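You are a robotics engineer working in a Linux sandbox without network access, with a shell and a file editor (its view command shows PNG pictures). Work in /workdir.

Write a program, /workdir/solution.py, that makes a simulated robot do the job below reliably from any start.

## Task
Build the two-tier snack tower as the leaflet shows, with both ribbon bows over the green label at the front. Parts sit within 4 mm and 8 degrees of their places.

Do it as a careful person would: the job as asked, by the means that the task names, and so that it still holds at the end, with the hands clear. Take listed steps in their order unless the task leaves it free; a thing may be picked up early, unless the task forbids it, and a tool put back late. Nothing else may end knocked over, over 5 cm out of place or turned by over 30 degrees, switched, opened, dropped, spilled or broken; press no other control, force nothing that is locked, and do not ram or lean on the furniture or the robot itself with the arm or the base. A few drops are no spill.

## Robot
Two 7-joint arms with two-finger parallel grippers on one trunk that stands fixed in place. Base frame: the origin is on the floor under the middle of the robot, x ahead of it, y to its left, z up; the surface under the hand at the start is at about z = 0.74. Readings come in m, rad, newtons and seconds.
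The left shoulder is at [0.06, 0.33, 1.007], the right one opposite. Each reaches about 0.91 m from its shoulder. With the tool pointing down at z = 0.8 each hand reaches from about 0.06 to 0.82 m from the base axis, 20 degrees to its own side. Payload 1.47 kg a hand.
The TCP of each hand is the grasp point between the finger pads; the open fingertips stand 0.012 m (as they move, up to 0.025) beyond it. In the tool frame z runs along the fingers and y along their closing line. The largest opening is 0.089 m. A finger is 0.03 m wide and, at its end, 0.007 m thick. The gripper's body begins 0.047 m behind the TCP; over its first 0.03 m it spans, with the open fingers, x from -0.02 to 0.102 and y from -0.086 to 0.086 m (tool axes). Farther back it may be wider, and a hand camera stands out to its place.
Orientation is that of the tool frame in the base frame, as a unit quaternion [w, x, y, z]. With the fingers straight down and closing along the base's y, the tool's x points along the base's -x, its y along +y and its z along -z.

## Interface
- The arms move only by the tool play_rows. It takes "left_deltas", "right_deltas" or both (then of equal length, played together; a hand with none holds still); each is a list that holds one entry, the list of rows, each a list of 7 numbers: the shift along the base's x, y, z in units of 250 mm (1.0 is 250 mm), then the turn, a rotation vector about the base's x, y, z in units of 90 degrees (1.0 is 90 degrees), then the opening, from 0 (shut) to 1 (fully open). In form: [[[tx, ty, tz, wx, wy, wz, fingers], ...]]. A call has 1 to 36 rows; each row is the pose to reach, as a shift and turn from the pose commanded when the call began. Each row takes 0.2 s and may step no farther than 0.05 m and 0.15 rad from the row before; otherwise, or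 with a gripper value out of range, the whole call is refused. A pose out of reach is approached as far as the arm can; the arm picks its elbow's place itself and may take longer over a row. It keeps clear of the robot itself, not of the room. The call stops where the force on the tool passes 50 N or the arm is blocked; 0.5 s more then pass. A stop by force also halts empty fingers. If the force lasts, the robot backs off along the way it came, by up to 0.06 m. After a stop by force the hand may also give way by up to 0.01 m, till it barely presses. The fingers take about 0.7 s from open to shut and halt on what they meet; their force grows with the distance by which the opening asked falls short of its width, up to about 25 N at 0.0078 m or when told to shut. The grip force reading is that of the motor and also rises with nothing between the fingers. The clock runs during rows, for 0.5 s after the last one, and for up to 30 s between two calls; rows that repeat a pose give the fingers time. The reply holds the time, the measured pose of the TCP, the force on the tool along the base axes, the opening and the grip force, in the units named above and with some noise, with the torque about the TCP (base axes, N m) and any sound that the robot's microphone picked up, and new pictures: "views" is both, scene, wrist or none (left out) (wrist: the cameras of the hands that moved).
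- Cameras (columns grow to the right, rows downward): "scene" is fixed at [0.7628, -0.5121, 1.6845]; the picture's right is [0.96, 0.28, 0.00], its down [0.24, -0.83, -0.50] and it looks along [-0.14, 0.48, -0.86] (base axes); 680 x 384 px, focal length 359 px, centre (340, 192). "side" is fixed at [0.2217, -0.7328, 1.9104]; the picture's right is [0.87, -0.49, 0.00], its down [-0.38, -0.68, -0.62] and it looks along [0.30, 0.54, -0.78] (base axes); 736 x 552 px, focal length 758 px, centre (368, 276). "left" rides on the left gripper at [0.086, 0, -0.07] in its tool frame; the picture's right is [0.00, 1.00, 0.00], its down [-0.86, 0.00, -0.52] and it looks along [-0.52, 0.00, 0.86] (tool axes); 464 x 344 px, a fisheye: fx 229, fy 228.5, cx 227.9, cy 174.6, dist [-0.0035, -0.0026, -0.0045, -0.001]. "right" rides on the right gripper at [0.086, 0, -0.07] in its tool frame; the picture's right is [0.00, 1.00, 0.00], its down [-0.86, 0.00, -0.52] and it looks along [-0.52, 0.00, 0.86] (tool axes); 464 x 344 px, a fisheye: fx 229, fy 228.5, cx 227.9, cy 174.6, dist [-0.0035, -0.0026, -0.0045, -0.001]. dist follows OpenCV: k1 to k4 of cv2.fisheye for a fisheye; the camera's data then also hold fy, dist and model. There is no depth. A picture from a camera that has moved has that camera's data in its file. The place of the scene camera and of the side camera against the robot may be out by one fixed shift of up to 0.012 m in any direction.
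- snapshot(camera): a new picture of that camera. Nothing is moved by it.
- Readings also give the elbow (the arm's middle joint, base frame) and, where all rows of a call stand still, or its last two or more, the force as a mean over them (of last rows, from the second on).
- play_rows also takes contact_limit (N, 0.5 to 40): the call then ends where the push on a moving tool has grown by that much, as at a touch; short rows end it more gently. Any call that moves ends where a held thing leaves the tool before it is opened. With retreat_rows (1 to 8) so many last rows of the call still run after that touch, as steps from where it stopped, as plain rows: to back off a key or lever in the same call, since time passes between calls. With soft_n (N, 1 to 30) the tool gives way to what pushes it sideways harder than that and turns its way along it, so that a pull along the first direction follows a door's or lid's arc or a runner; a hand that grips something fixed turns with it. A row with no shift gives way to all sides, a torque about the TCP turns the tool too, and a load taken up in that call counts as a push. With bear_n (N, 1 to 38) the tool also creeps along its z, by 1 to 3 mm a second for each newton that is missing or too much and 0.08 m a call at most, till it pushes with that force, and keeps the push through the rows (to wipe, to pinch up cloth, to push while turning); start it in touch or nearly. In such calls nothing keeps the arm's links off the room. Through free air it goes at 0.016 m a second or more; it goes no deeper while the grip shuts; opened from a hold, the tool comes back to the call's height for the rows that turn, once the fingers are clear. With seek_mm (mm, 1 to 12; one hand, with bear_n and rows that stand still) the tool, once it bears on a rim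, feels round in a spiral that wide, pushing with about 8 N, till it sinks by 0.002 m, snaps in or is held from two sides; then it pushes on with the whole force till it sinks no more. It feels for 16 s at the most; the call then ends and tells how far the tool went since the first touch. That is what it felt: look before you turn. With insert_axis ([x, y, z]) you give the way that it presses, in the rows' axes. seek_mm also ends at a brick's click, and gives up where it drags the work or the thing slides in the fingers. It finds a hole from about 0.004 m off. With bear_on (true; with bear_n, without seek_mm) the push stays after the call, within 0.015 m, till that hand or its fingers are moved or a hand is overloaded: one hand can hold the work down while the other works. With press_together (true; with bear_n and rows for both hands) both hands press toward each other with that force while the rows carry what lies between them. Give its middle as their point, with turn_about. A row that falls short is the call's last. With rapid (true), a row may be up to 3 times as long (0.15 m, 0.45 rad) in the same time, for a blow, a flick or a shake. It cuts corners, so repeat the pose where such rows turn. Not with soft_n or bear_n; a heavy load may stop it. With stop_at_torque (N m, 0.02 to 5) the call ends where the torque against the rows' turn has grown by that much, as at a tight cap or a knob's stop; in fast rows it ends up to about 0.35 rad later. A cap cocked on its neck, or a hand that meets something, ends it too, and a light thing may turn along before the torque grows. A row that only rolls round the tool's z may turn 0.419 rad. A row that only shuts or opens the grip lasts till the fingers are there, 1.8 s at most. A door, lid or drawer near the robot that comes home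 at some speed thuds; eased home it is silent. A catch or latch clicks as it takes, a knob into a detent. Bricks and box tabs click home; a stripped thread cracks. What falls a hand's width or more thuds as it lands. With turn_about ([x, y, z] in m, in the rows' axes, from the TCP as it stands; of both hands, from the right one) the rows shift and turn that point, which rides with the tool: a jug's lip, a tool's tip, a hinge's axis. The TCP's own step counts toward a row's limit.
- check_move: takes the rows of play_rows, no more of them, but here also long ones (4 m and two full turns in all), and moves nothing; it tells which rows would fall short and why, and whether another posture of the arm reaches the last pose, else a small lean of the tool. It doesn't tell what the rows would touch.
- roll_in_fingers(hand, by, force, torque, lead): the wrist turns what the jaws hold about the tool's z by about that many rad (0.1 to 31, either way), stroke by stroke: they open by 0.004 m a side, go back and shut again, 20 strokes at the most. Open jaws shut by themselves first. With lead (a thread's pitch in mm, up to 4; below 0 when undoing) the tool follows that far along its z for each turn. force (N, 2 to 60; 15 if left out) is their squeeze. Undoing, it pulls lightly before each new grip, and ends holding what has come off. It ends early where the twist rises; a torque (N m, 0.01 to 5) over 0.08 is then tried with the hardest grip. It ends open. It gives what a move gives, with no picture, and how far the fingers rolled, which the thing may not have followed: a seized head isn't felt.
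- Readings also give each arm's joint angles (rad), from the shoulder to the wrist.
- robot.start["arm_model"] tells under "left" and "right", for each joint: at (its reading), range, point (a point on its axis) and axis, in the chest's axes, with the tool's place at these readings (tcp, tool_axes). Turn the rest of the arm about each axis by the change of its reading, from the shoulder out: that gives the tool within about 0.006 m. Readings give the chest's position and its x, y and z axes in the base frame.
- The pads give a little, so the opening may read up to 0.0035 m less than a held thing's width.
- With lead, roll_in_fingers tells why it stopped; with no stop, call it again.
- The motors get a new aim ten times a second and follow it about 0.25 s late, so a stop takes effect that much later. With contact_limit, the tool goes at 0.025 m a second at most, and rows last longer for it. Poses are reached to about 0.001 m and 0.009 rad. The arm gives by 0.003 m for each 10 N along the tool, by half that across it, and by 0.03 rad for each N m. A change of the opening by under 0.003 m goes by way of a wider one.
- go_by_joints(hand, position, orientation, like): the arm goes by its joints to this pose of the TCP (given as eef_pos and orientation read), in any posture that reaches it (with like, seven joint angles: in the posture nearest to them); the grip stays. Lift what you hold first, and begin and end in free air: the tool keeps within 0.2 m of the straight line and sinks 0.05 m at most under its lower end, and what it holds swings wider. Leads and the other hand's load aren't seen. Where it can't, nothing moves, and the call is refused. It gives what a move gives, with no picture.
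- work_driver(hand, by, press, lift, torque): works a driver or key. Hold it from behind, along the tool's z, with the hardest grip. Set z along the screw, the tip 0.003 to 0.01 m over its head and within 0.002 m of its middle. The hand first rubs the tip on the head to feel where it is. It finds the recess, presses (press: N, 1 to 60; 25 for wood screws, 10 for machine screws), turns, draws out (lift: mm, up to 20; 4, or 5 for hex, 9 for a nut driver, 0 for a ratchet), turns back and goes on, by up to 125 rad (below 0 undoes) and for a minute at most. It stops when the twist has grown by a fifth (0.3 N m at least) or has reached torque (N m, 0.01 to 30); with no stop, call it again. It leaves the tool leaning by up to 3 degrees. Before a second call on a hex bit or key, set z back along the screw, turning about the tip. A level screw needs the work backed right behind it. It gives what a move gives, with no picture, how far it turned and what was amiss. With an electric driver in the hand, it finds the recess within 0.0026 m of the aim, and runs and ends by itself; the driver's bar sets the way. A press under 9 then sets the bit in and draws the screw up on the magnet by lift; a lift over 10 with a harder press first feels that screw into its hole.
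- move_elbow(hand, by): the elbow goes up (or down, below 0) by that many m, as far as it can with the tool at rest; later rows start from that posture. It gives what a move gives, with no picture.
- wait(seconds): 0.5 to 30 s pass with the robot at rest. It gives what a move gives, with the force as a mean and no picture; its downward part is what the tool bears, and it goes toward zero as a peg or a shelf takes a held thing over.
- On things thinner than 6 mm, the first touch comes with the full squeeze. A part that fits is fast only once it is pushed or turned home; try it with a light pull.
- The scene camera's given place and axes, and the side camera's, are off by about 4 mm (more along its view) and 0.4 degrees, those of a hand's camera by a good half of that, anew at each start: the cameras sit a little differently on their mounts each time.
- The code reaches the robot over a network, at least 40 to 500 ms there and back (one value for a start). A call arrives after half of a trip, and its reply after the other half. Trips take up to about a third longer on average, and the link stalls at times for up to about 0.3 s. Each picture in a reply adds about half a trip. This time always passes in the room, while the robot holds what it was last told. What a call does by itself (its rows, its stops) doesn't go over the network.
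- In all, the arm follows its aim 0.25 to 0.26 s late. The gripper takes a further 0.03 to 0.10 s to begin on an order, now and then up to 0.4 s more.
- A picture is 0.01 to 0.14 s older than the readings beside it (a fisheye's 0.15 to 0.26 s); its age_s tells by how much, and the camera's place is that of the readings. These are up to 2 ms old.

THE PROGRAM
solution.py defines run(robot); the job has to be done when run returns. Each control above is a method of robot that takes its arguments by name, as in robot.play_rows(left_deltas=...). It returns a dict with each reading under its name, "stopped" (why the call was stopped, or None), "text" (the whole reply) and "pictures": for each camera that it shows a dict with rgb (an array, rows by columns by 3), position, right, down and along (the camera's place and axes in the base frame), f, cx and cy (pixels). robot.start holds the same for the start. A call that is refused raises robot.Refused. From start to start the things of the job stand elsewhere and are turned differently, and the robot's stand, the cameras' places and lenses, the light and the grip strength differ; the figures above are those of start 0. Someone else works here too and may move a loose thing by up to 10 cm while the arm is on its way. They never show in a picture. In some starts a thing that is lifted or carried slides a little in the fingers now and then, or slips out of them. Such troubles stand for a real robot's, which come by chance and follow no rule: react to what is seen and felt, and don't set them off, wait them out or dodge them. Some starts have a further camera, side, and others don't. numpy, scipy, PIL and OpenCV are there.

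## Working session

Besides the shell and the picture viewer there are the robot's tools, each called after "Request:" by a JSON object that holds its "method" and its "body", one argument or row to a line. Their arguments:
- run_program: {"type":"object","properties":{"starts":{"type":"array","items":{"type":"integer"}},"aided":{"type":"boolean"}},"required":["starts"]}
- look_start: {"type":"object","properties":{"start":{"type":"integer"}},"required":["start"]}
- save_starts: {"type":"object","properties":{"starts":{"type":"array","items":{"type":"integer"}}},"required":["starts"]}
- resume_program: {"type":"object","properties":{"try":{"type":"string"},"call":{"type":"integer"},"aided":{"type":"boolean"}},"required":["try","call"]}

Start 0 reads:
clock: 0.0
left_eef_pos: [0.462, 0.268, 1.0325]
left_orientation: [0.0, 0.0, 1.0, 0.0]
left_force: [0.0, -0.6, 0.0]
left_torque: [0.01, 0.0, 0.01]
left_gripper_width: 0.0887
left_grip_force: 0.1
left_joint angles: [1.66, -0.813, -1.084, 2.054, -0.698, 1.553, -2.381]
left_elbow: [0.1273, 0.5194, 1.2267]
right_eef_pos: [0.3773, -0.104, 1.0804]
right_orientation: [0.0, 0.0, 1.0, 0.0]
right_force: [-0.3, -0.5, 0.1]
right_torque: [-0.01, 0.01, 0.02]
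right_gripper_width: 0.0886
right_grip_force: 0.2
right_joint angles: [0.757, -0.302, -0.117, 2.023, -0.035, 1.421, -2.491]
right_elbow: [0.0371, -0.3601, 1.3041]
chest position: [-0.0001, 0.0, 1.007]
chest axes: [[1.0, 0.0, 0.0], [0.0, 1.0, 0.0], [0.0, 0.0, 1.0]]
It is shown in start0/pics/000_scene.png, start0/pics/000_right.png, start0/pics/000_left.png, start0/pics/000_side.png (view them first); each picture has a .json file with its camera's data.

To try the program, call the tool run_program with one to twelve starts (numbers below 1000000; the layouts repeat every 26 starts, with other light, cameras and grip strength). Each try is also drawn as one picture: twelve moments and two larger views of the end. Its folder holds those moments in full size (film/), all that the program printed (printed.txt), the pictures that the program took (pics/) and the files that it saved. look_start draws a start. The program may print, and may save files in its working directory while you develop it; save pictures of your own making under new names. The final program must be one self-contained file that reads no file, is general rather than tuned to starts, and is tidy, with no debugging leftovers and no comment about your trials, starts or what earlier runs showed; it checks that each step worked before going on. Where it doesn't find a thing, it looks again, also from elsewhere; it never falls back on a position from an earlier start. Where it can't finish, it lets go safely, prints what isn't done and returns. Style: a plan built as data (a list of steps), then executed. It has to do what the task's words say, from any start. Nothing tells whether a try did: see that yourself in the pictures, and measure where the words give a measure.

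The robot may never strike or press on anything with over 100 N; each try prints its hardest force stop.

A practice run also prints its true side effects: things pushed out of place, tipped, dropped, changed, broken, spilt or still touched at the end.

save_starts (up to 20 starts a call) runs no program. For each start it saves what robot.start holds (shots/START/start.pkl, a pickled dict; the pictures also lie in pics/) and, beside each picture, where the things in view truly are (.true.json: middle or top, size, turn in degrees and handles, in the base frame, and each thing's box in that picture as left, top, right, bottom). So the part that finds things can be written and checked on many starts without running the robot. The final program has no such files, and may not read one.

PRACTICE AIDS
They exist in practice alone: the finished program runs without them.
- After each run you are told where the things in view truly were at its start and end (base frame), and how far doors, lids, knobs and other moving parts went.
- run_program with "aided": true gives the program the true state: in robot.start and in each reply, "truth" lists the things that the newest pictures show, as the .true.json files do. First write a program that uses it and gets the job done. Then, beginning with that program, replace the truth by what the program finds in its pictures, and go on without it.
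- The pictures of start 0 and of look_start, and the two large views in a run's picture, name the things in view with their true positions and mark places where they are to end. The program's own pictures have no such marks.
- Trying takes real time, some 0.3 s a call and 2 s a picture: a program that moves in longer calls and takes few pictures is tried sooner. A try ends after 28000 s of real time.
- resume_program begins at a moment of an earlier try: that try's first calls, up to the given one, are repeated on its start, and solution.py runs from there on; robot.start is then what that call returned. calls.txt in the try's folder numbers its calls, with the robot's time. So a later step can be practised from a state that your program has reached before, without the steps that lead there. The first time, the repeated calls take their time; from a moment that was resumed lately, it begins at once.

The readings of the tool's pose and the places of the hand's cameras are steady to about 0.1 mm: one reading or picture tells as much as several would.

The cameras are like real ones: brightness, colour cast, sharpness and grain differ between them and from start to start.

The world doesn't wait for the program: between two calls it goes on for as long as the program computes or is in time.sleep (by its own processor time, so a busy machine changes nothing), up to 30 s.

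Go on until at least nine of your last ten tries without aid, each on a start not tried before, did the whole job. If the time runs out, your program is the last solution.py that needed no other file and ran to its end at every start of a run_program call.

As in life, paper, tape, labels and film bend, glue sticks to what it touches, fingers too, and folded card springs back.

```bash
cd /workdir; ls -laR . | head -50; nproc; free -g; python3 -c "import cv2, scipy, numpy; print(cv2.__version__, scipy.__version__, numpy.__version__)"; python3 --version; cat start0/pics/*.json
```

```text
.:
total 16
drwxr-xr-x  4 agent agent 4096 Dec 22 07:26 .
drwxr-xr-x 22 root  root  4096 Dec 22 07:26 ..
drwxr-xr-x  2 agent agent 4096 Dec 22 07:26 pics
drwxr-xr-x  3 agent agent 4096 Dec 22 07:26 start0

./pics:
total 8
drwxr-xr-x 2 agent agent 4096 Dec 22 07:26 .
drwxr-xr-x 4 agent agent 4096 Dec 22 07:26 ..

./start0:
total 12
drwxr-xr-x 3 agent agent 4096 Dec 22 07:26 .
drwxr-xr-x 4 agent agent 4096 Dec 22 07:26 ..
drwxr-xr-x 2 agent agent 4096 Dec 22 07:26 pics

./start0/pics:
total 1428
drwxr-xr-x 2 agent agent   4096 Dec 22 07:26 .
drwxr-xr-x 3 agent agent   4096 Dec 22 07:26 ..
-rw-r--r-- 1 agent agent    274 Jan  1  1970 000_left.json
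-rw-r--r-- 1 agent agent 233403 Jan  1  1970 000_left.png
-rw-r--r-- 1 agent agent    275 Jan  1  1970 000_right.json
-rw-r--r-- 1 agent agent 247986 Jan  1  1970 000_right.png
-rw-r--r-- 1 agent agent    198 Jan  1  1970 000_scene.json
-rw-r--r-- 1 agent agent 377384 Jan  1  1970 000_scene.png
-rw-r--r-- 1 agent agent    197 Jan  1  1970 000_side.json
-rw-r--r-- 1 agent agent 570639 Jan  1  1970 000_side.png
2
               total        used        free      shared  buff/cache   available
Mem:               3           0           3           0           0           3
Swap:              0           0           0
4.12.0 1.16.1 2.3.5
Python 3.13.15
{"position": [0.3759, 0.2682, 1.1032], "right": [0.0008, 1.0, 0.0004], "down": [0.8556, -0.0008, 0.5177], "along": [0.5177, -0.0001, -0.8556], "f": 229.0, "cx": 227.9, "cy": 174.6, "fy": 228.5, "dist": [-0.0035, -0.0026, -0.0045, -0.001], "model": "fisheye", "age_s": 0.165}{"position": [0.2909, -0.1039, 1.1514], "right": [0.0015, 1.0, 0.0001], "down": [0.8557, -0.0013, 0.5176], "along": [0.5176, -0.0006, -0.8557], "f": 229.0, "cx": 227.9, "cy": 174.6, "fy": 228.5, "dist": [-0.0035, -0.0026, -0.0045, -0.001], "model": "fisheye", "age_s": 0.228}{"position": [0.7628, -0.5121, 1.6845], "right": [0.9613, 0.2754, 0.0], "down": [0.2379, -0.8305, -0.5036], "along": [-0.1387, 0.4842, -0.8639], "f": 358.7, "cx": 340.0, "cy": 192.0, "age_s": 0.056}{"position": [0.2217, -0.7328, 1.9104], "right": [0.8728, -0.4881, 0.0], "down": [-0.3819, -0.6828, -0.6228], "along": [0.304, 0.5436, -0.7823], "f": 758.3, "cx": 368.0, "cy": 276.0, "age_s": 0.05}
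```

View /workdir/start0/pics/000_scene.png

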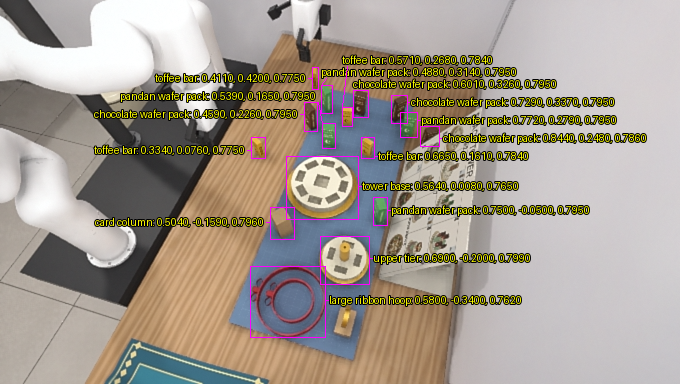

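View /workdir/start0/pics/000_side.png

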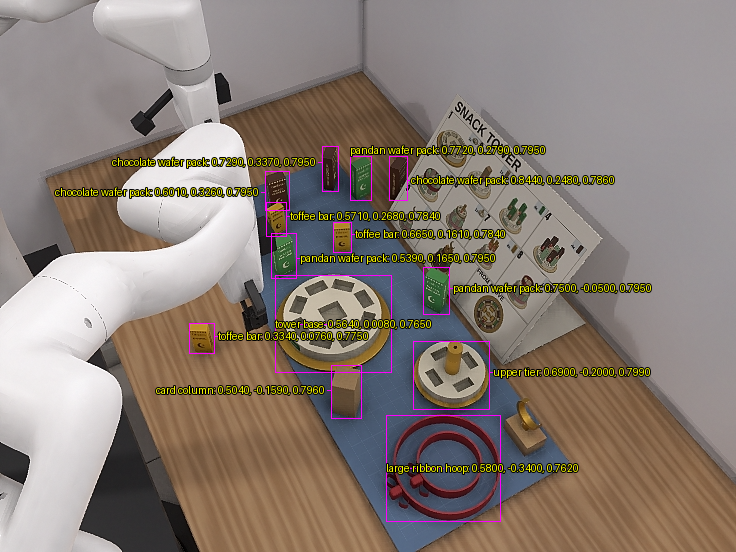

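View /workdir/start0/pics/000_left.png

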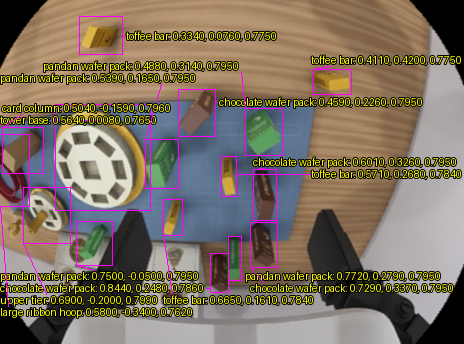

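View /workdir/start0/pics/000_right.png

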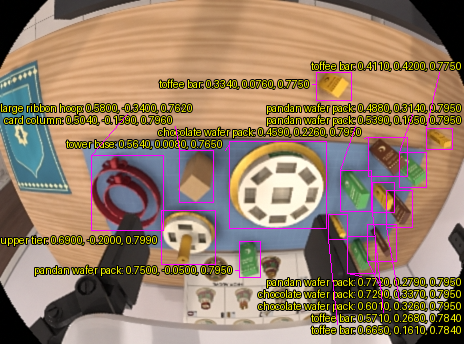

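Request:
{"method": "save_starts", "body": {
  "starts": [0,1,2,3,4,5,6,7,8,9,10,11,12,13,14,15,16,17,18,19]
}}

```text
shots/0: start.pkl, pics/000_scene.true.json, pics/000_right.true.json, pics/000_left.true.json, pics/000_side.true.json
shots/1: start.pkl, pics/000_scene.true.json, pics/000_right.true.json, pics/000_left.true.json, pics/000_side.true.json
shots/2: start.pkl, pics/000_scene.true.json, pics/000_right.true.json, pics/000_left.true.json, pics/000_side.true.json
shots/3: start.pkl, pics/000_scene.true.json, pics/000_right.true.json, pics/000_left.true.json, pics/000_side.true.json
shots/4: start.pkl, pics/000_scene.true.json, pics/000_right.true.json, pics/000_left.true.json, pics/000_side.true.json
shots/5: start.pkl, pics/000_scene.true.json, pics/000_right.true.json, pics/000_left.true.json, pics/000_side.true.json
shots/6: start.pkl, pics/000_scene.true.json, pics/000_right.true.json, pics/000_left.true.json, pics/000_side.true.json
shots/7: start.pkl, pics/000_scene.true.json, pics/000_right.true.json, pics/000_left.true.json, pics/000_side.true.json
shots/8: start.pkl, pics/000_scene.true.json, pics/000_right.true.json, pics/000_left.true.json, pics/000_side.true.json
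shots/9: start.pkl, pics/000_scene.true.json, pics/000_right.true.json, pics/000_left.true.json, pics/000_side.true.json
shots/10: start.pkl, pics/000_scene.true.json, pics/000_right.true.json, pics/000_left.true.json, pics/000_side.true.json
shots/11: start.pkl, pics/000_scene.true.json, pics/000_right.true.json, pics/000_left.true.json, pics/000_side.true.json
shots/12: start.pkl, pics/000_scene.true.json, pics/000_right.true.json, pics/000_left.true.json, pics/000_side.true.json
shots/13: start.pkl, pics/000_scene.true.json, pics/000_right.true.json, pics/000_left.true.json, pics/000_side.true.json
shots/14: start.pkl, pics/000_scene.true.json, pics/000_right.true.json, pics/000_left.true.json, pics/000_side.true.json
shots/15: start.pkl, pics/000_scene.true.json, pics/000_right.true.json, pics/000_left.true.json, pics/000_side.true.json
shots/16: start.pkl, pics/000_scene.true.json, pics/000_right.true.json, pics/000_left.true.json, pics/000_side.true.json
shots/17: start.pkl, pics/000_scene.true.json, pics/000_right.true.json, pics/000_left.true.json, pics/000_side.true.json
shots/18: start.pkl, pics/000_scene.true.json, pics/000_right.true.json, pics/000_left.true.json, pics/000_side.true.json
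shots/19: start.pkl, pics/000_scene.true.json, pics/000_right.true.json, pics/000_left.true.json, pics/000_side.true.json
```

Request:
{"method": "save_starts", "body": {
  "starts": [20,21,22,23,24,25]
}}

```text
shots/20: start.pkl, pics/000_scene.true.json, pics/000_right.true.json, pics/000_left.true.json, pics/000_side.true.json
shots/21: start.pkl, pics/000_scene.true.json, pics/000_right.true.json, pics/000_left.true.json, pics/000_side.true.json
shots/22: start.pkl, pics/000_scene.true.json, pics/000_right.true.json, pics/000_left.true.json, pics/000_side.true.json
shots/23: start.pkl, pics/000_scene.true.json, pics/000_right.true.json, pics/000_left.true.json, pics/000_side.true.json
shots/24: start.pkl, pics/000_scene.true.json, pics/000_right.true.json, pics/000_left.true.json, pics/000_side.true.json
shots/25: start.pkl, pics/000_scene.true.json, pics/000_right.true.json, pics/000_left.true.json, pics/000_side.true.json
```

```bash
cd /workdir; ls -R shots/0; cat shots/0/pics/000_scene.true.json; python3 -c "
import pickle
s=pickle.load(open('shots/0/start.pkl','rb'))
for k,v in s.items():
    if k=='pictures':
        for c,p in v.items(): print(c,{a:(b if a!='rgb' else b.shape) for a,b in p.items()})
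    else: print(k,':',v)
"
```

```text
shots/0:
pics
start.pkl

shots/0/pics:
000_left.json
000_left.png
000_left.true.json
000_right.json
000_right.png
000_right.true.json
000_scene.json
000_scene.png
000_scene.true.json
000_side.json
000_side.png
000_side.true.json
{"time_s": 0.0, "things": [{"name": "tower base", "centre": [0.564, 0.008, 0.765], "size": [0.216, 0.216, 0.032], "yaw": -90.0, "tilt": 0, "foot_top_z": [0.749, 0.781], "box": [286, 156, 358, 219]}, {"name": "pandan wafer pack", "centre": [0.772, 0.279, 0.795], "size": [0.038, 0.022, 0.092], "yaw": -174.0, "tilt": 0, "foot_top_z": [0.749, 0.841], "box": [400, 112, 417, 137]}, {"name": "chocolate wafer pack", "centre": [0.459, 0.226, 0.795], "size": [0.038, 0.022, 0.092], "yaw": -43.0, "tilt": 0, "foot_top_z": [0.749, 0.841], "box": [304, 102, 317, 131]}, {"name": "pandan wafer pack", "centre": [0.539, 0.165, 0.795], "size": [0.038, 0.022, 0.092], "yaw": -174.0, "tilt": 0, "foot_top_z": [0.749, 0.841], "box": [322, 123, 335, 148]}, {"name": "chocolate wafer pack", "centre": [0.729, 0.337, 0.795], "size": [0.038, 0.022, 0.092], "yaw": -132.0, "tilt": 0, "foot_top_z": [0.749, 0.841], "box": [391, 95, 407, 123]}, {"name": "pandan wafer pack", "centre": [0.75, -0.05, 0.795], "size": [0.038, 0.022, 0.092], "yaw": -63.0, "tilt": 0, "foot_top_z": [0.749, 0.841], "box": [373, 197, 387, 225]}, {"name": "chocolate wafer pack", "centre": [0.601, 0.326, 0.795], "size": [0.038, 0.022, 0.092], "yaw": 176.0, "tilt": 0, "foot_top_z": [0.749, 0.841], "box": [353, 90, 368, 117]}, {"name": "pandan wafer pack", "centre": [0.488, 0.314, 0.795], "size": [0.038, 0.022, 0.092], "yaw": 128.0, "tilt": 0, "foot_top_z": [0.749, 0.841], "box": [321, 85, 332, 113]}, {"name": "chocolate wafer pack", "centre": [0.844, 0.248, 0.786], "size":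 [0.038, 0.022, 0.092], "yaw": 34.0, "tilt": 0, "foot_top_z": [0.74, 0.832], "box": [420, 126, 439, 146]}, {"name": "toffee bar", "centre": [0.571, 0.268, 0.784], "size": [0.032, 0.016, 0.07], "yaw": 11.0, "tilt": 0, "foot_top_z": [0.749, 0.819], "box": [342, 107, 352, 126]}, {"name": "toffee bar", "centre": [0.411, 0.42, 0.775], "size": [0.032, 0.016, 0.07], "yaw": -76.0, "tilt": 0, "foot_top_z": [0.74, 0.81], "box": [312, 67, 318, 89]}, {"name": "toffee bar", "centre": [0.334, 0.076, 0.775], "size": [0.032, 0.016, 0.07], "yaw": 148.0, "tilt": 0, "foot_top_z": [0.74, 0.81], "box": [251, 137, 265, 158]}, {"name": "toffee bar", "centre": [0.665, 0.161, 0.784], "size": [0.032, 0.016, 0.07], "yaw": 156.0, "tilt": 0, "foot_top_z": [0.749, 0.819], "box": [361, 137, 374, 158]}, {"name": "card column", "centre": [0.504, -0.159, 0.796], "size": [0.04, 0.04, 0.094], "yaw": 47.0, "tilt": 0, "foot_top_z": [0.749, 0.843], "box": [270, 207, 294, 239]}, {"name": "upper tier", "centre": [0.69, -0.2, 0.799], "size": [0.132, 0.132, 0.1], "yaw": -90.0, "tilt": 0, "foot_top_z": [0.749, 0.849], "box": [320, 236, 369, 284]}, {"name": "large ribbon hoop", "centre": [0.58, -0.34, 0.762], "size": [0.171, 0.19, 0.026], "yaw": -90.0, "tilt": 0, "foot_top_z": [0.749, 0.775], "box": [250, 266, 325, 337]}]}stopped : None
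text : clock: 0.0
left_eef_pos: [0.462, 0.268, 1.0325]
left_orientation: [0.0, 0.0, 1.0, 0.0]
left_force: [0.0, -0.6, 0.0]
left_torque: [0.01, 0.0, 0.01]
left_gripper_width: 0.0887
left_grip_force: 0.1
left_joint angles: [1.66, -0.813, -1.084, 2.054, -0.698, 1.553, -2.381]
left_elbow: [0.1273, 0.5194, 1.2267]
right_eef_pos: [0.3773, -0.104, 1.0804]
right_orientation: [0.0, 0.0, 1.0, 0.0]
right_force: [-0.3, -0.5, 0.1]
right_torque: [-0.01, 0.01, 0.02]
right_gripper_width: 0.0886
right_grip_force: 0.2
right_joint angles: [0.757, -0.302, -0.117, 2.023, -0.035, 1.421, -2.491]
right_elbow: [0.0371, -0.3601, 1.3041]
chest position: [-0.0001, 0.0, 1.007]
chest axes: [[1.0, 0.0, 0.0], [0.0, 1.0, 0.0], [0.0, 0.0, 1.0]]
clock : 0.0
left_eef_pos : [0.462, 0.268, 1.0325]
left_orientation : [0.0, 0.0, 1.0, 0.0]
left_force : [0.0, -0.6, 0.0]
left_torque : [0.01, 0.0, 0.01]
left_gripper_width : 0.0887
left_grip_force : 0.1
left_joint angles : [1.66, -0.813, -1.084, 2.054, -0.698, 1.553, -2.381]
left_elbow : [0.1273, 0.5194, 1.2267]
right_eef_pos : [0.3773, -0.104, 1.0804]
right_orientation : [0.0, 0.0, 1.0, 0.0]
right_force : [-0.3, -0.5, 0.1]
right_torque : [-0.01, 0.01, 0.02]
right_gripper_width : 0.0886
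right_grip_force : 0.2
right_joint angles : [0.757, -0.302, -0.117, 2.023, -0.035, 1.421, -2.491]
right_elbow : [0.0371, -0.3601, 1.3041]
chest position : [-0.0001, 0.0, 1.007]
chest axes : [[1.0, 0.0, 0.0], [0.0, 1.0, 0.0], [0.0, 0.0, 1.0]]
scene {'position': array([ 0.7628, -0.5121,  1.6845]), 'right': array([0.9613, 0.2754, 0.    ]), 'down': array([ 0.2379, -0.8305, -0.5036]), 'along': array([-0.1387,  0.4842, -0.8639]), 'f': 358.7, 'cx': 340.0, 'cy': 192.0, 'age_s': 0.056, 'rgb': (384, 680, 3)}
right {'position': array([ 0.2909, -0.1039,  1.1514]), 'right': array([1.5e-03, 1.0e+00, 1.0e-04]), 'down': array([ 0.8557, -0.0013,  0.5176]), 'along': array([ 5.176e-01, -6.000e-04, -8.557e-01]), 'f': 229.0, 'cx': 227.9, 'cy': 174.6, 'fy': 228.5, 'dist': array([-0.0035, -0.0026, -0.0045, -0.001 ]), 'model': 'fisheye', 'age_s': 0.228, 'rgb': (344, 464, 3)}
left {'position': array([0.3759, 0.2682, 1.1032]), 'right': array([8.e-04, 1.e+00, 4.e-04]), 'down': array([ 8.556e-01, -8.000e-04,  5.177e-01]), 'along': array([ 5.177e-01, -1.000e-04, -8.556e-01]), 'f': 229.0, 'cx': 227.9, 'cy': 174.6, 'fy': 228.5, 'dist': array([-0.0035, -0.0026, -0.0045, -0.001 ]), 'model': 'fisheye', 'age_s': 0.165, 'rgb': (344, 464, 3)}
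side {'position': array([ 0.2217, -0.7328,  1.9104]), 'right': array([ 0.8728, -0.4881,  0.    ]), 'down': array([-0.3819, -0.6828, -0.6228]), 'along': array([ 0.304 ,  0.5436, -0.7823]), 'f': 758.3, 'cx': 368.0, 'cy': 276.0, 'age_s': 0.05, 'rgb': (552, 736, 3)}
arm_model : {'left': {'at': [1.65998, -0.81402, -1.08402, 2.05373, -0.69796, 1.55317, -2.38045], 'range': [[-3.05433, 3.05433], [-2.02458, 2.05949], [-3.05433, 3.05433], [-0.05236, 3.15905], [-3.05433, 3.05433], [-1.65806, 3.10669], [-3.05433, 3.05433]], 'point': [[0.06, 0.33, 0.0], [0.06, 0.33, 0.0], [0.079, 0.5422, 0.2012], [0.1237, 0.5212, 0.219], [0.4068, 0.3205, 0.2724], [0.4068, 0.3205, 0.2724], [0.4619, 0.2681, 0.1754]], 'axis': [[0.0, 0.0, -1.0], [0.996, -0.0891, 0.0], [-0.0648, -0.7241, -0.6866], [0.52, 0.5628, -0.6426], [-0.7242, 0.6894, 0.0176], [0.6895, 0.7243, 0.0], [0.0, 0.0, 1.0]], 'slides': [False, False, False, False, False, False, False], 'tcp': [0.4619, 0.2681, 0.0256], 'tool_axes': [[-1.0, -0.0003, 0.0], [-0.0003, 1.0, 0.0], [0.0, 0.0, -1.0]]}, 'right': {'at': [0.75817, -0.30281, -0.11729, 2.02231, -0.03543, 1.42017, -2.49006], 'range': [[-3.05433, 3.05433], [-2.02458, 2.05949], [-3.05433, 3.05433], [-0.05236, 3.15905], [-3.05433, 3.05433], [-1.65806, 3.10669], [-3.05433, 3.05433]], 'point': [[0.06, -0.33, 0.0], [0.06, -0.33, 0.0], [-0.0034, -0.3901, 0.2797], [0.0369, -0.3603, 0.2952], [0.3171, -0.1501, 0.3204], [0.3171, -0.1501, 0.3204], [0.3775, -0.104, 0.2234]], 'axis': [[0.0, 0.0, 1.0], [-0.6877, 0.726, 0.0], [-0.2165, -0.205, 0.9545], [-0.6018, 0.7979, 0.0349], [0.7862, 0.5995, -0.1501], [-0.6064, 0.7952, 0.0], [0.0001, 0.0, -1.0]], 'slides': [False, False, False, False, False, False, False], 'tcp': [0.3775, -0.104, 0.0736], 'tool_axes': [[-1.0, 0.0, -0.0001], [0.0, 1.0, 0.0], [0.0001, 0.0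, -1.0]]}}
```

```bash
cd /workdir; python3 -c "
import json,glob
for s in range(26):
    th={}
    for f in glob.glob(f'shots/{s}/pics/*.true.json'):
        for t in json.load(open(f))['things']:
            th[(t['name'],tuple(t['centre']))]=t
    print('---',s,len(th))
    if s<3:
        for k in sorted(th): 
            t=th[k]; print({a:b for a,b in t.items() if a!='box'})
"
python3 -c "
import cv2
im=cv2.imread('/workdir/shots/0/pics/000_side.png')
cv2.imwrite('/tmp/a.png',cv2.resize(im[80:552,240:620],None,fx=3,fy=3,interpolation=cv2.INTER_CUBIC))
"
```

```text
--- 0 16
{'name': 'card column', 'centre': [0.504, -0.159, 0.796], 'size': [0.04, 0.04, 0.094], 'yaw': 47.0, 'tilt': 0, 'foot_top_z': [0.749, 0.843]}
{'name': 'chocolate wafer pack', 'centre': [0.459, 0.226, 0.795], 'size': [0.038, 0.022, 0.092], 'yaw': -43.0, 'tilt': 0, 'foot_top_z': [0.749, 0.841]}
{'name': 'chocolate wafer pack', 'centre': [0.601, 0.326, 0.795], 'size': [0.038, 0.022, 0.092], 'yaw': 176.0, 'tilt': 0, 'foot_top_z': [0.749, 0.841]}
{'name': 'chocolate wafer pack', 'centre': [0.729, 0.337, 0.795], 'size': [0.038, 0.022, 0.092], 'yaw': -132.0, 'tilt': 0, 'foot_top_z': [0.749, 0.841]}
{'name': 'chocolate wafer pack', 'centre': [0.844, 0.248, 0.786], 'size': [0.038, 0.022, 0.092], 'yaw': 34.0, 'tilt': 0, 'foot_top_z': [0.74, 0.832]}
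{'name': 'large ribbon hoop', 'centre': [0.58, -0.34, 0.762], 'size': [0.171, 0.19, 0.026], 'yaw': -90.0, 'tilt': 0, 'foot_top_z': [0.749, 0.775]}
{'name': 'pandan wafer pack', 'centre': [0.488, 0.314, 0.795], 'size': [0.038, 0.022, 0.092], 'yaw': 128.0, 'tilt': 0, 'foot_top_z': [0.749, 0.841]}
{'name': 'pandan wafer pack', 'centre': [0.539, 0.165, 0.795], 'size': [0.038, 0.022, 0.092], 'yaw': -174.0, 'tilt': 0, 'foot_top_z': [0.749, 0.841]}
{'name': 'pandan wafer pack', 'centre': [0.75, -0.05, 0.795], 'size': [0.038, 0.022, 0.092], 'yaw': -63.0, 'tilt': 0, 'foot_top_z': [0.749, 0.841]}
{'name': 'pandan wafer pack', 'centre': [0.772, 0.279, 0.795], 'size': [0.038, 0.022, 0.092], 'yaw': -174.0, 'tilt': 0, 'foot_top_z': [0.749, 0.841]}
{'name': 'toffee bar', 'centre': [0.334, 0.076, 0.775], 'size': [0.032, 0.016, 0.07], 'yaw': 148.0, 'tilt': 0, 'foot_top_z': [0.74, 0.81]}
{'name': 'toffee bar', 'centre': [0.411, 0.42, 0.775], 'size': [0.032, 0.016, 0.07], 'yaw': -76.0, 'tilt': 0, 'foot_top_z': [0.74, 0.81]}
{'name': 'toffee bar', 'centre': [0.571, 0.268, 0.784], 'size': [0.032, 0.016, 0.07], 'yaw': 11.0, 'tilt': 0, 'foot_top_z': [0.749, 0.819]}
{'name': 'toffee bar', 'centre': [0.665, 0.161, 0.784], 'size': [0.032, 0.016, 0.07], 'yaw': 156.0, 'tilt': 0, 'foot_top_z': [0.749, 0.819]}
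{'name': 'tower base', 'centre': [0.564, 0.008, 0.765], 'size': [0.216, 0.216, 0.032], 'yaw': -90.0, 'tilt': 0, 'foot_top_z': [0.749, 0.781]}
{'name': 'upper tier', 'centre': [0.69, -0.2, 0.799], 'size': [0.132, 0.132, 0.1], 'yaw': -90.0, 'tilt': 0, 'foot_top_z': [0.749, 0.849]}
--- 1 16
{'name': 'card column', 'centre': [0.498, -0.122, 0.796], 'size': [0.04, 0.04, 0.094], 'yaw': 28.0, 'tilt': 0, 'foot_top_z': [0.749, 0.843]}
{'name': 'chocolate wafer pack', 'centre': [0.576, 0.414, 0.795], 'size': [0.038, 0.022, 0.092], 'yaw': -31.0, 'tilt': 0, 'foot_top_z': [0.749, 0.841]}
{'name': 'chocolate wafer pack', 'centre': [0.617, 0.2, 0.795], 'size': [0.038, 0.022, 0.092], 'yaw': 15.0, 'tilt': 0, 'foot_top_z': [0.749, 0.841]}
{'name': 'chocolate wafer pack', 'centre': [0.681, 0.351, 0.795], 'size': [0.038, 0.022, 0.092], 'yaw': 39.0, 'tilt': 0, 'foot_top_z': [0.749, 0.841]}
{'name': 'chocolate wafer pack', 'centre': [0.719, 0.502, 0.786], 'size': [0.038, 0.022, 0.092], 'yaw': -38.0, 'tilt': 0, 'foot_top_z': [0.74, 0.832]}
{'name': 'large ribbon hoop', 'centre': [0.581, -0.29, 0.762], 'size': [0.171, 0.19, 0.026], 'yaw': -90.0, 'tilt': 0, 'foot_top_z': [0.749, 0.775]}
{'name': 'pandan wafer pack', 'centre': [0.457, 0.411, 0.795], 'size': [0.038, 0.022, 0.092], 'yaw': 116.0, 'tilt': 0, 'foot_top_z': [0.749, 0.841]}
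{'name': 'pandan wafer pack', 'centre': [0.482, 0.516, 0.786], 'size': [0.038, 0.022, 0.092], 'yaw': -61.0, 'tilt': 0, 'foot_top_z': [0.74, 0.832]}
{'name': 'pandan wafer pack', 'centre': [0.739, 0.359, 0.795], 'size': [0.038, 0.022, 0.092], 'yaw': 27.0, 'tilt': 0, 'foot_top_z': [0.749, 0.841]}
{'name': 'pandan wafer pack', 'centre': [0.8, 0.368, 0.786], 'size': [0.038, 0.022, 0.092], 'yaw': 56.0, 'tilt': 0, 'foot_top_z': [0.74, 0.832]}
{'name': 'toffee bar', 'centre': [0.467, 0.359, 0.784], 'size': [0.032, 0.016, 0.07], 'yaw': -130.0, 'tilt': 0, 'foot_top_z': [0.749, 0.819]}
{'name': 'toffee bar', 'centre': [0.478, 0.048, 0.784], 'size': [0.032, 0.016, 0.07], 'yaw': -57.0, 'tilt': 0, 'foot_top_z': [0.749, 0.819]}
{'name': 'toffee bar', 'centre': [0.503, 0.117, 0.784], 'size': [0.032, 0.016, 0.07], 'yaw': 22.0, 'tilt': 0, 'foot_top_z': [0.749, 0.819]}
{'name': 'toffee bar', 'centre': [0.505, 0.42, 0.784], 'size': [0.032, 0.016, 0.07], 'yaw': -55.0, 'tilt': 0, 'foot_top_z': [0.749, 0.819]}
{'name': 'tower base', 'centre': [0.663, 0.056, 0.765], 'size': [0.216, 0.216, 0.032], 'yaw': 178.0, 'tilt': 0, 'foot_top_z': [0.749, 0.781]}
{'name': 'upper tier', 'centre': [0.69, -0.15, 0.799], 'size': [0.132, 0.132, 0.1], 'yaw': -90.0, 'tilt': 0, 'foot_top_z': [0.749, 0.849]}
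--- 2 16
{'name': 'card column', 'centre': [0.469, -0.335, 0.796], 'size': [0.04, 0.04, 0.094], 'yaw': 88.0, 'tilt': 0, 'foot_top_z': [0.749, 0.843]}
{'name': 'chocolate wafer pack', 'centre': [0.597, 0.111, 0.795], 'size': [0.038, 0.022, 0.092], 'yaw': -95.0, 'tilt': 0, 'foot_top_z': [0.749, 0.841]}
{'name': 'chocolate wafer pack', 'centre': [0.63, 0.316, 0.786], 'size': [0.038, 0.022, 0.092], 'yaw': -108.0, 'tilt': 0, 'foot_top_z': [0.74, 0.832]}
{'name': 'chocolate wafer pack', 'centre': [0.634, 0.217, 0.795], 'size': [0.038, 0.022, 0.092], 'yaw': 110.0, 'tilt': 0, 'foot_top_z': [0.749, 0.841]}
{'name': 'chocolate wafer pack', 'centre': [0.746, 0.198, 0.795], 'size': [0.038, 0.022, 0.092], 'yaw': -50.0, 'tilt': 0, 'foot_top_z': [0.749, 0.841]}
{'name': 'large ribbon hoop', 'centre': [0.581, -0.49, 0.762], 'size': [0.171, 0.19, 0.026], 'yaw': -90.0, 'tilt': 0, 'foot_top_z': [0.749, 0.775]}
{'name': 'pandan wafer pack', 'centre': [0.388, -0.01, 0.759], 'size': [0.038, 0.022, 0.092], 'yaw': -11.0, 'tilt': 90, 'foot_top_z': [0.74, 0.778]}
{'name': 'pandan wafer pack', 'centre': [0.569, 0.012, 0.795], 'size': [0.038, 0.022, 0.092], 'yaw': 64.0, 'tilt': 0, 'foot_top_z': [0.749, 0.841]}
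{'name': 'pandan wafer pack', 'centre': [0.691, 0.322, 0.786], 'size': [0.038, 0.022, 0.092], 'yaw': 18.0, 'tilt': 0, 'foot_top_z': [0.74, 0.832]}
{'name': 'pandan wafer pack', 'centre': [0.77, 0.096, 0.795], 'size': [0.038, 0.022, 0.092], 'yaw': 133.0, 'tilt': 0, 'foot_top_z': [0.749, 0.841]}
{'name': 'toffee bar', 'centre': [0.491, 0.217, 0.784], 'size': [0.032, 0.016, 0.07], 'yaw': -98.0, 'tilt': 0, 'foot_top_z': [0.749, 0.819]}
{'name': 'toffee bar', 'centre': [0.748, -0.139, 0.784], 'size': [0.032, 0.016, 0.07], 'yaw': -23.0, 'tilt': 0, 'foot_top_z': [0.749, 0.819]}
{'name': 'toffee bar', 'centre': [0.76, 0.316, 0.775], 'size': [0.032, 0.016, 0.07], 'yaw': 53.0, 'tilt': 0, 'foot_top_z': [0.74, 0.81]}
{'name': 'toffee bar', 'centre': [0.773, 0.151, 0.784], 'size': [0.032, 0.016, 0.07], 'yaw': 4.0, 'tilt': 0, 'foot_top_z': [0.749, 0.819]}
{'name': 'tower base', 'centre': [0.595, -0.16, 0.765], 'size': [0.216, 0.216, 0.032], 'yaw': -90.0, 'tilt': 0, 'foot_top_z': [0.749, 0.781]}
{'name': 'upper tier', 'centre': [0.69, -0.35, 0.799], 'size': [0.132, 0.132, 0.1], 'yaw': -90.0, 'tilt': 0, 'foot_top_z': [0.749, 0.849]}
--- 3 16
--- 4 16
--- 5 16
--- 6 16
--- 7 16
--- 8 16
--- 9 16
--- 10 16
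--- 11 16
--- 12 16
--- 13 16
--- 14 16
--- 15 16
--- 16 16
--- 17 16
--- 18 16
--- 19 16
--- 20 16
--- 21 16
--- 22 16
--- 23 16
--- 24 16
--- 25 16
```

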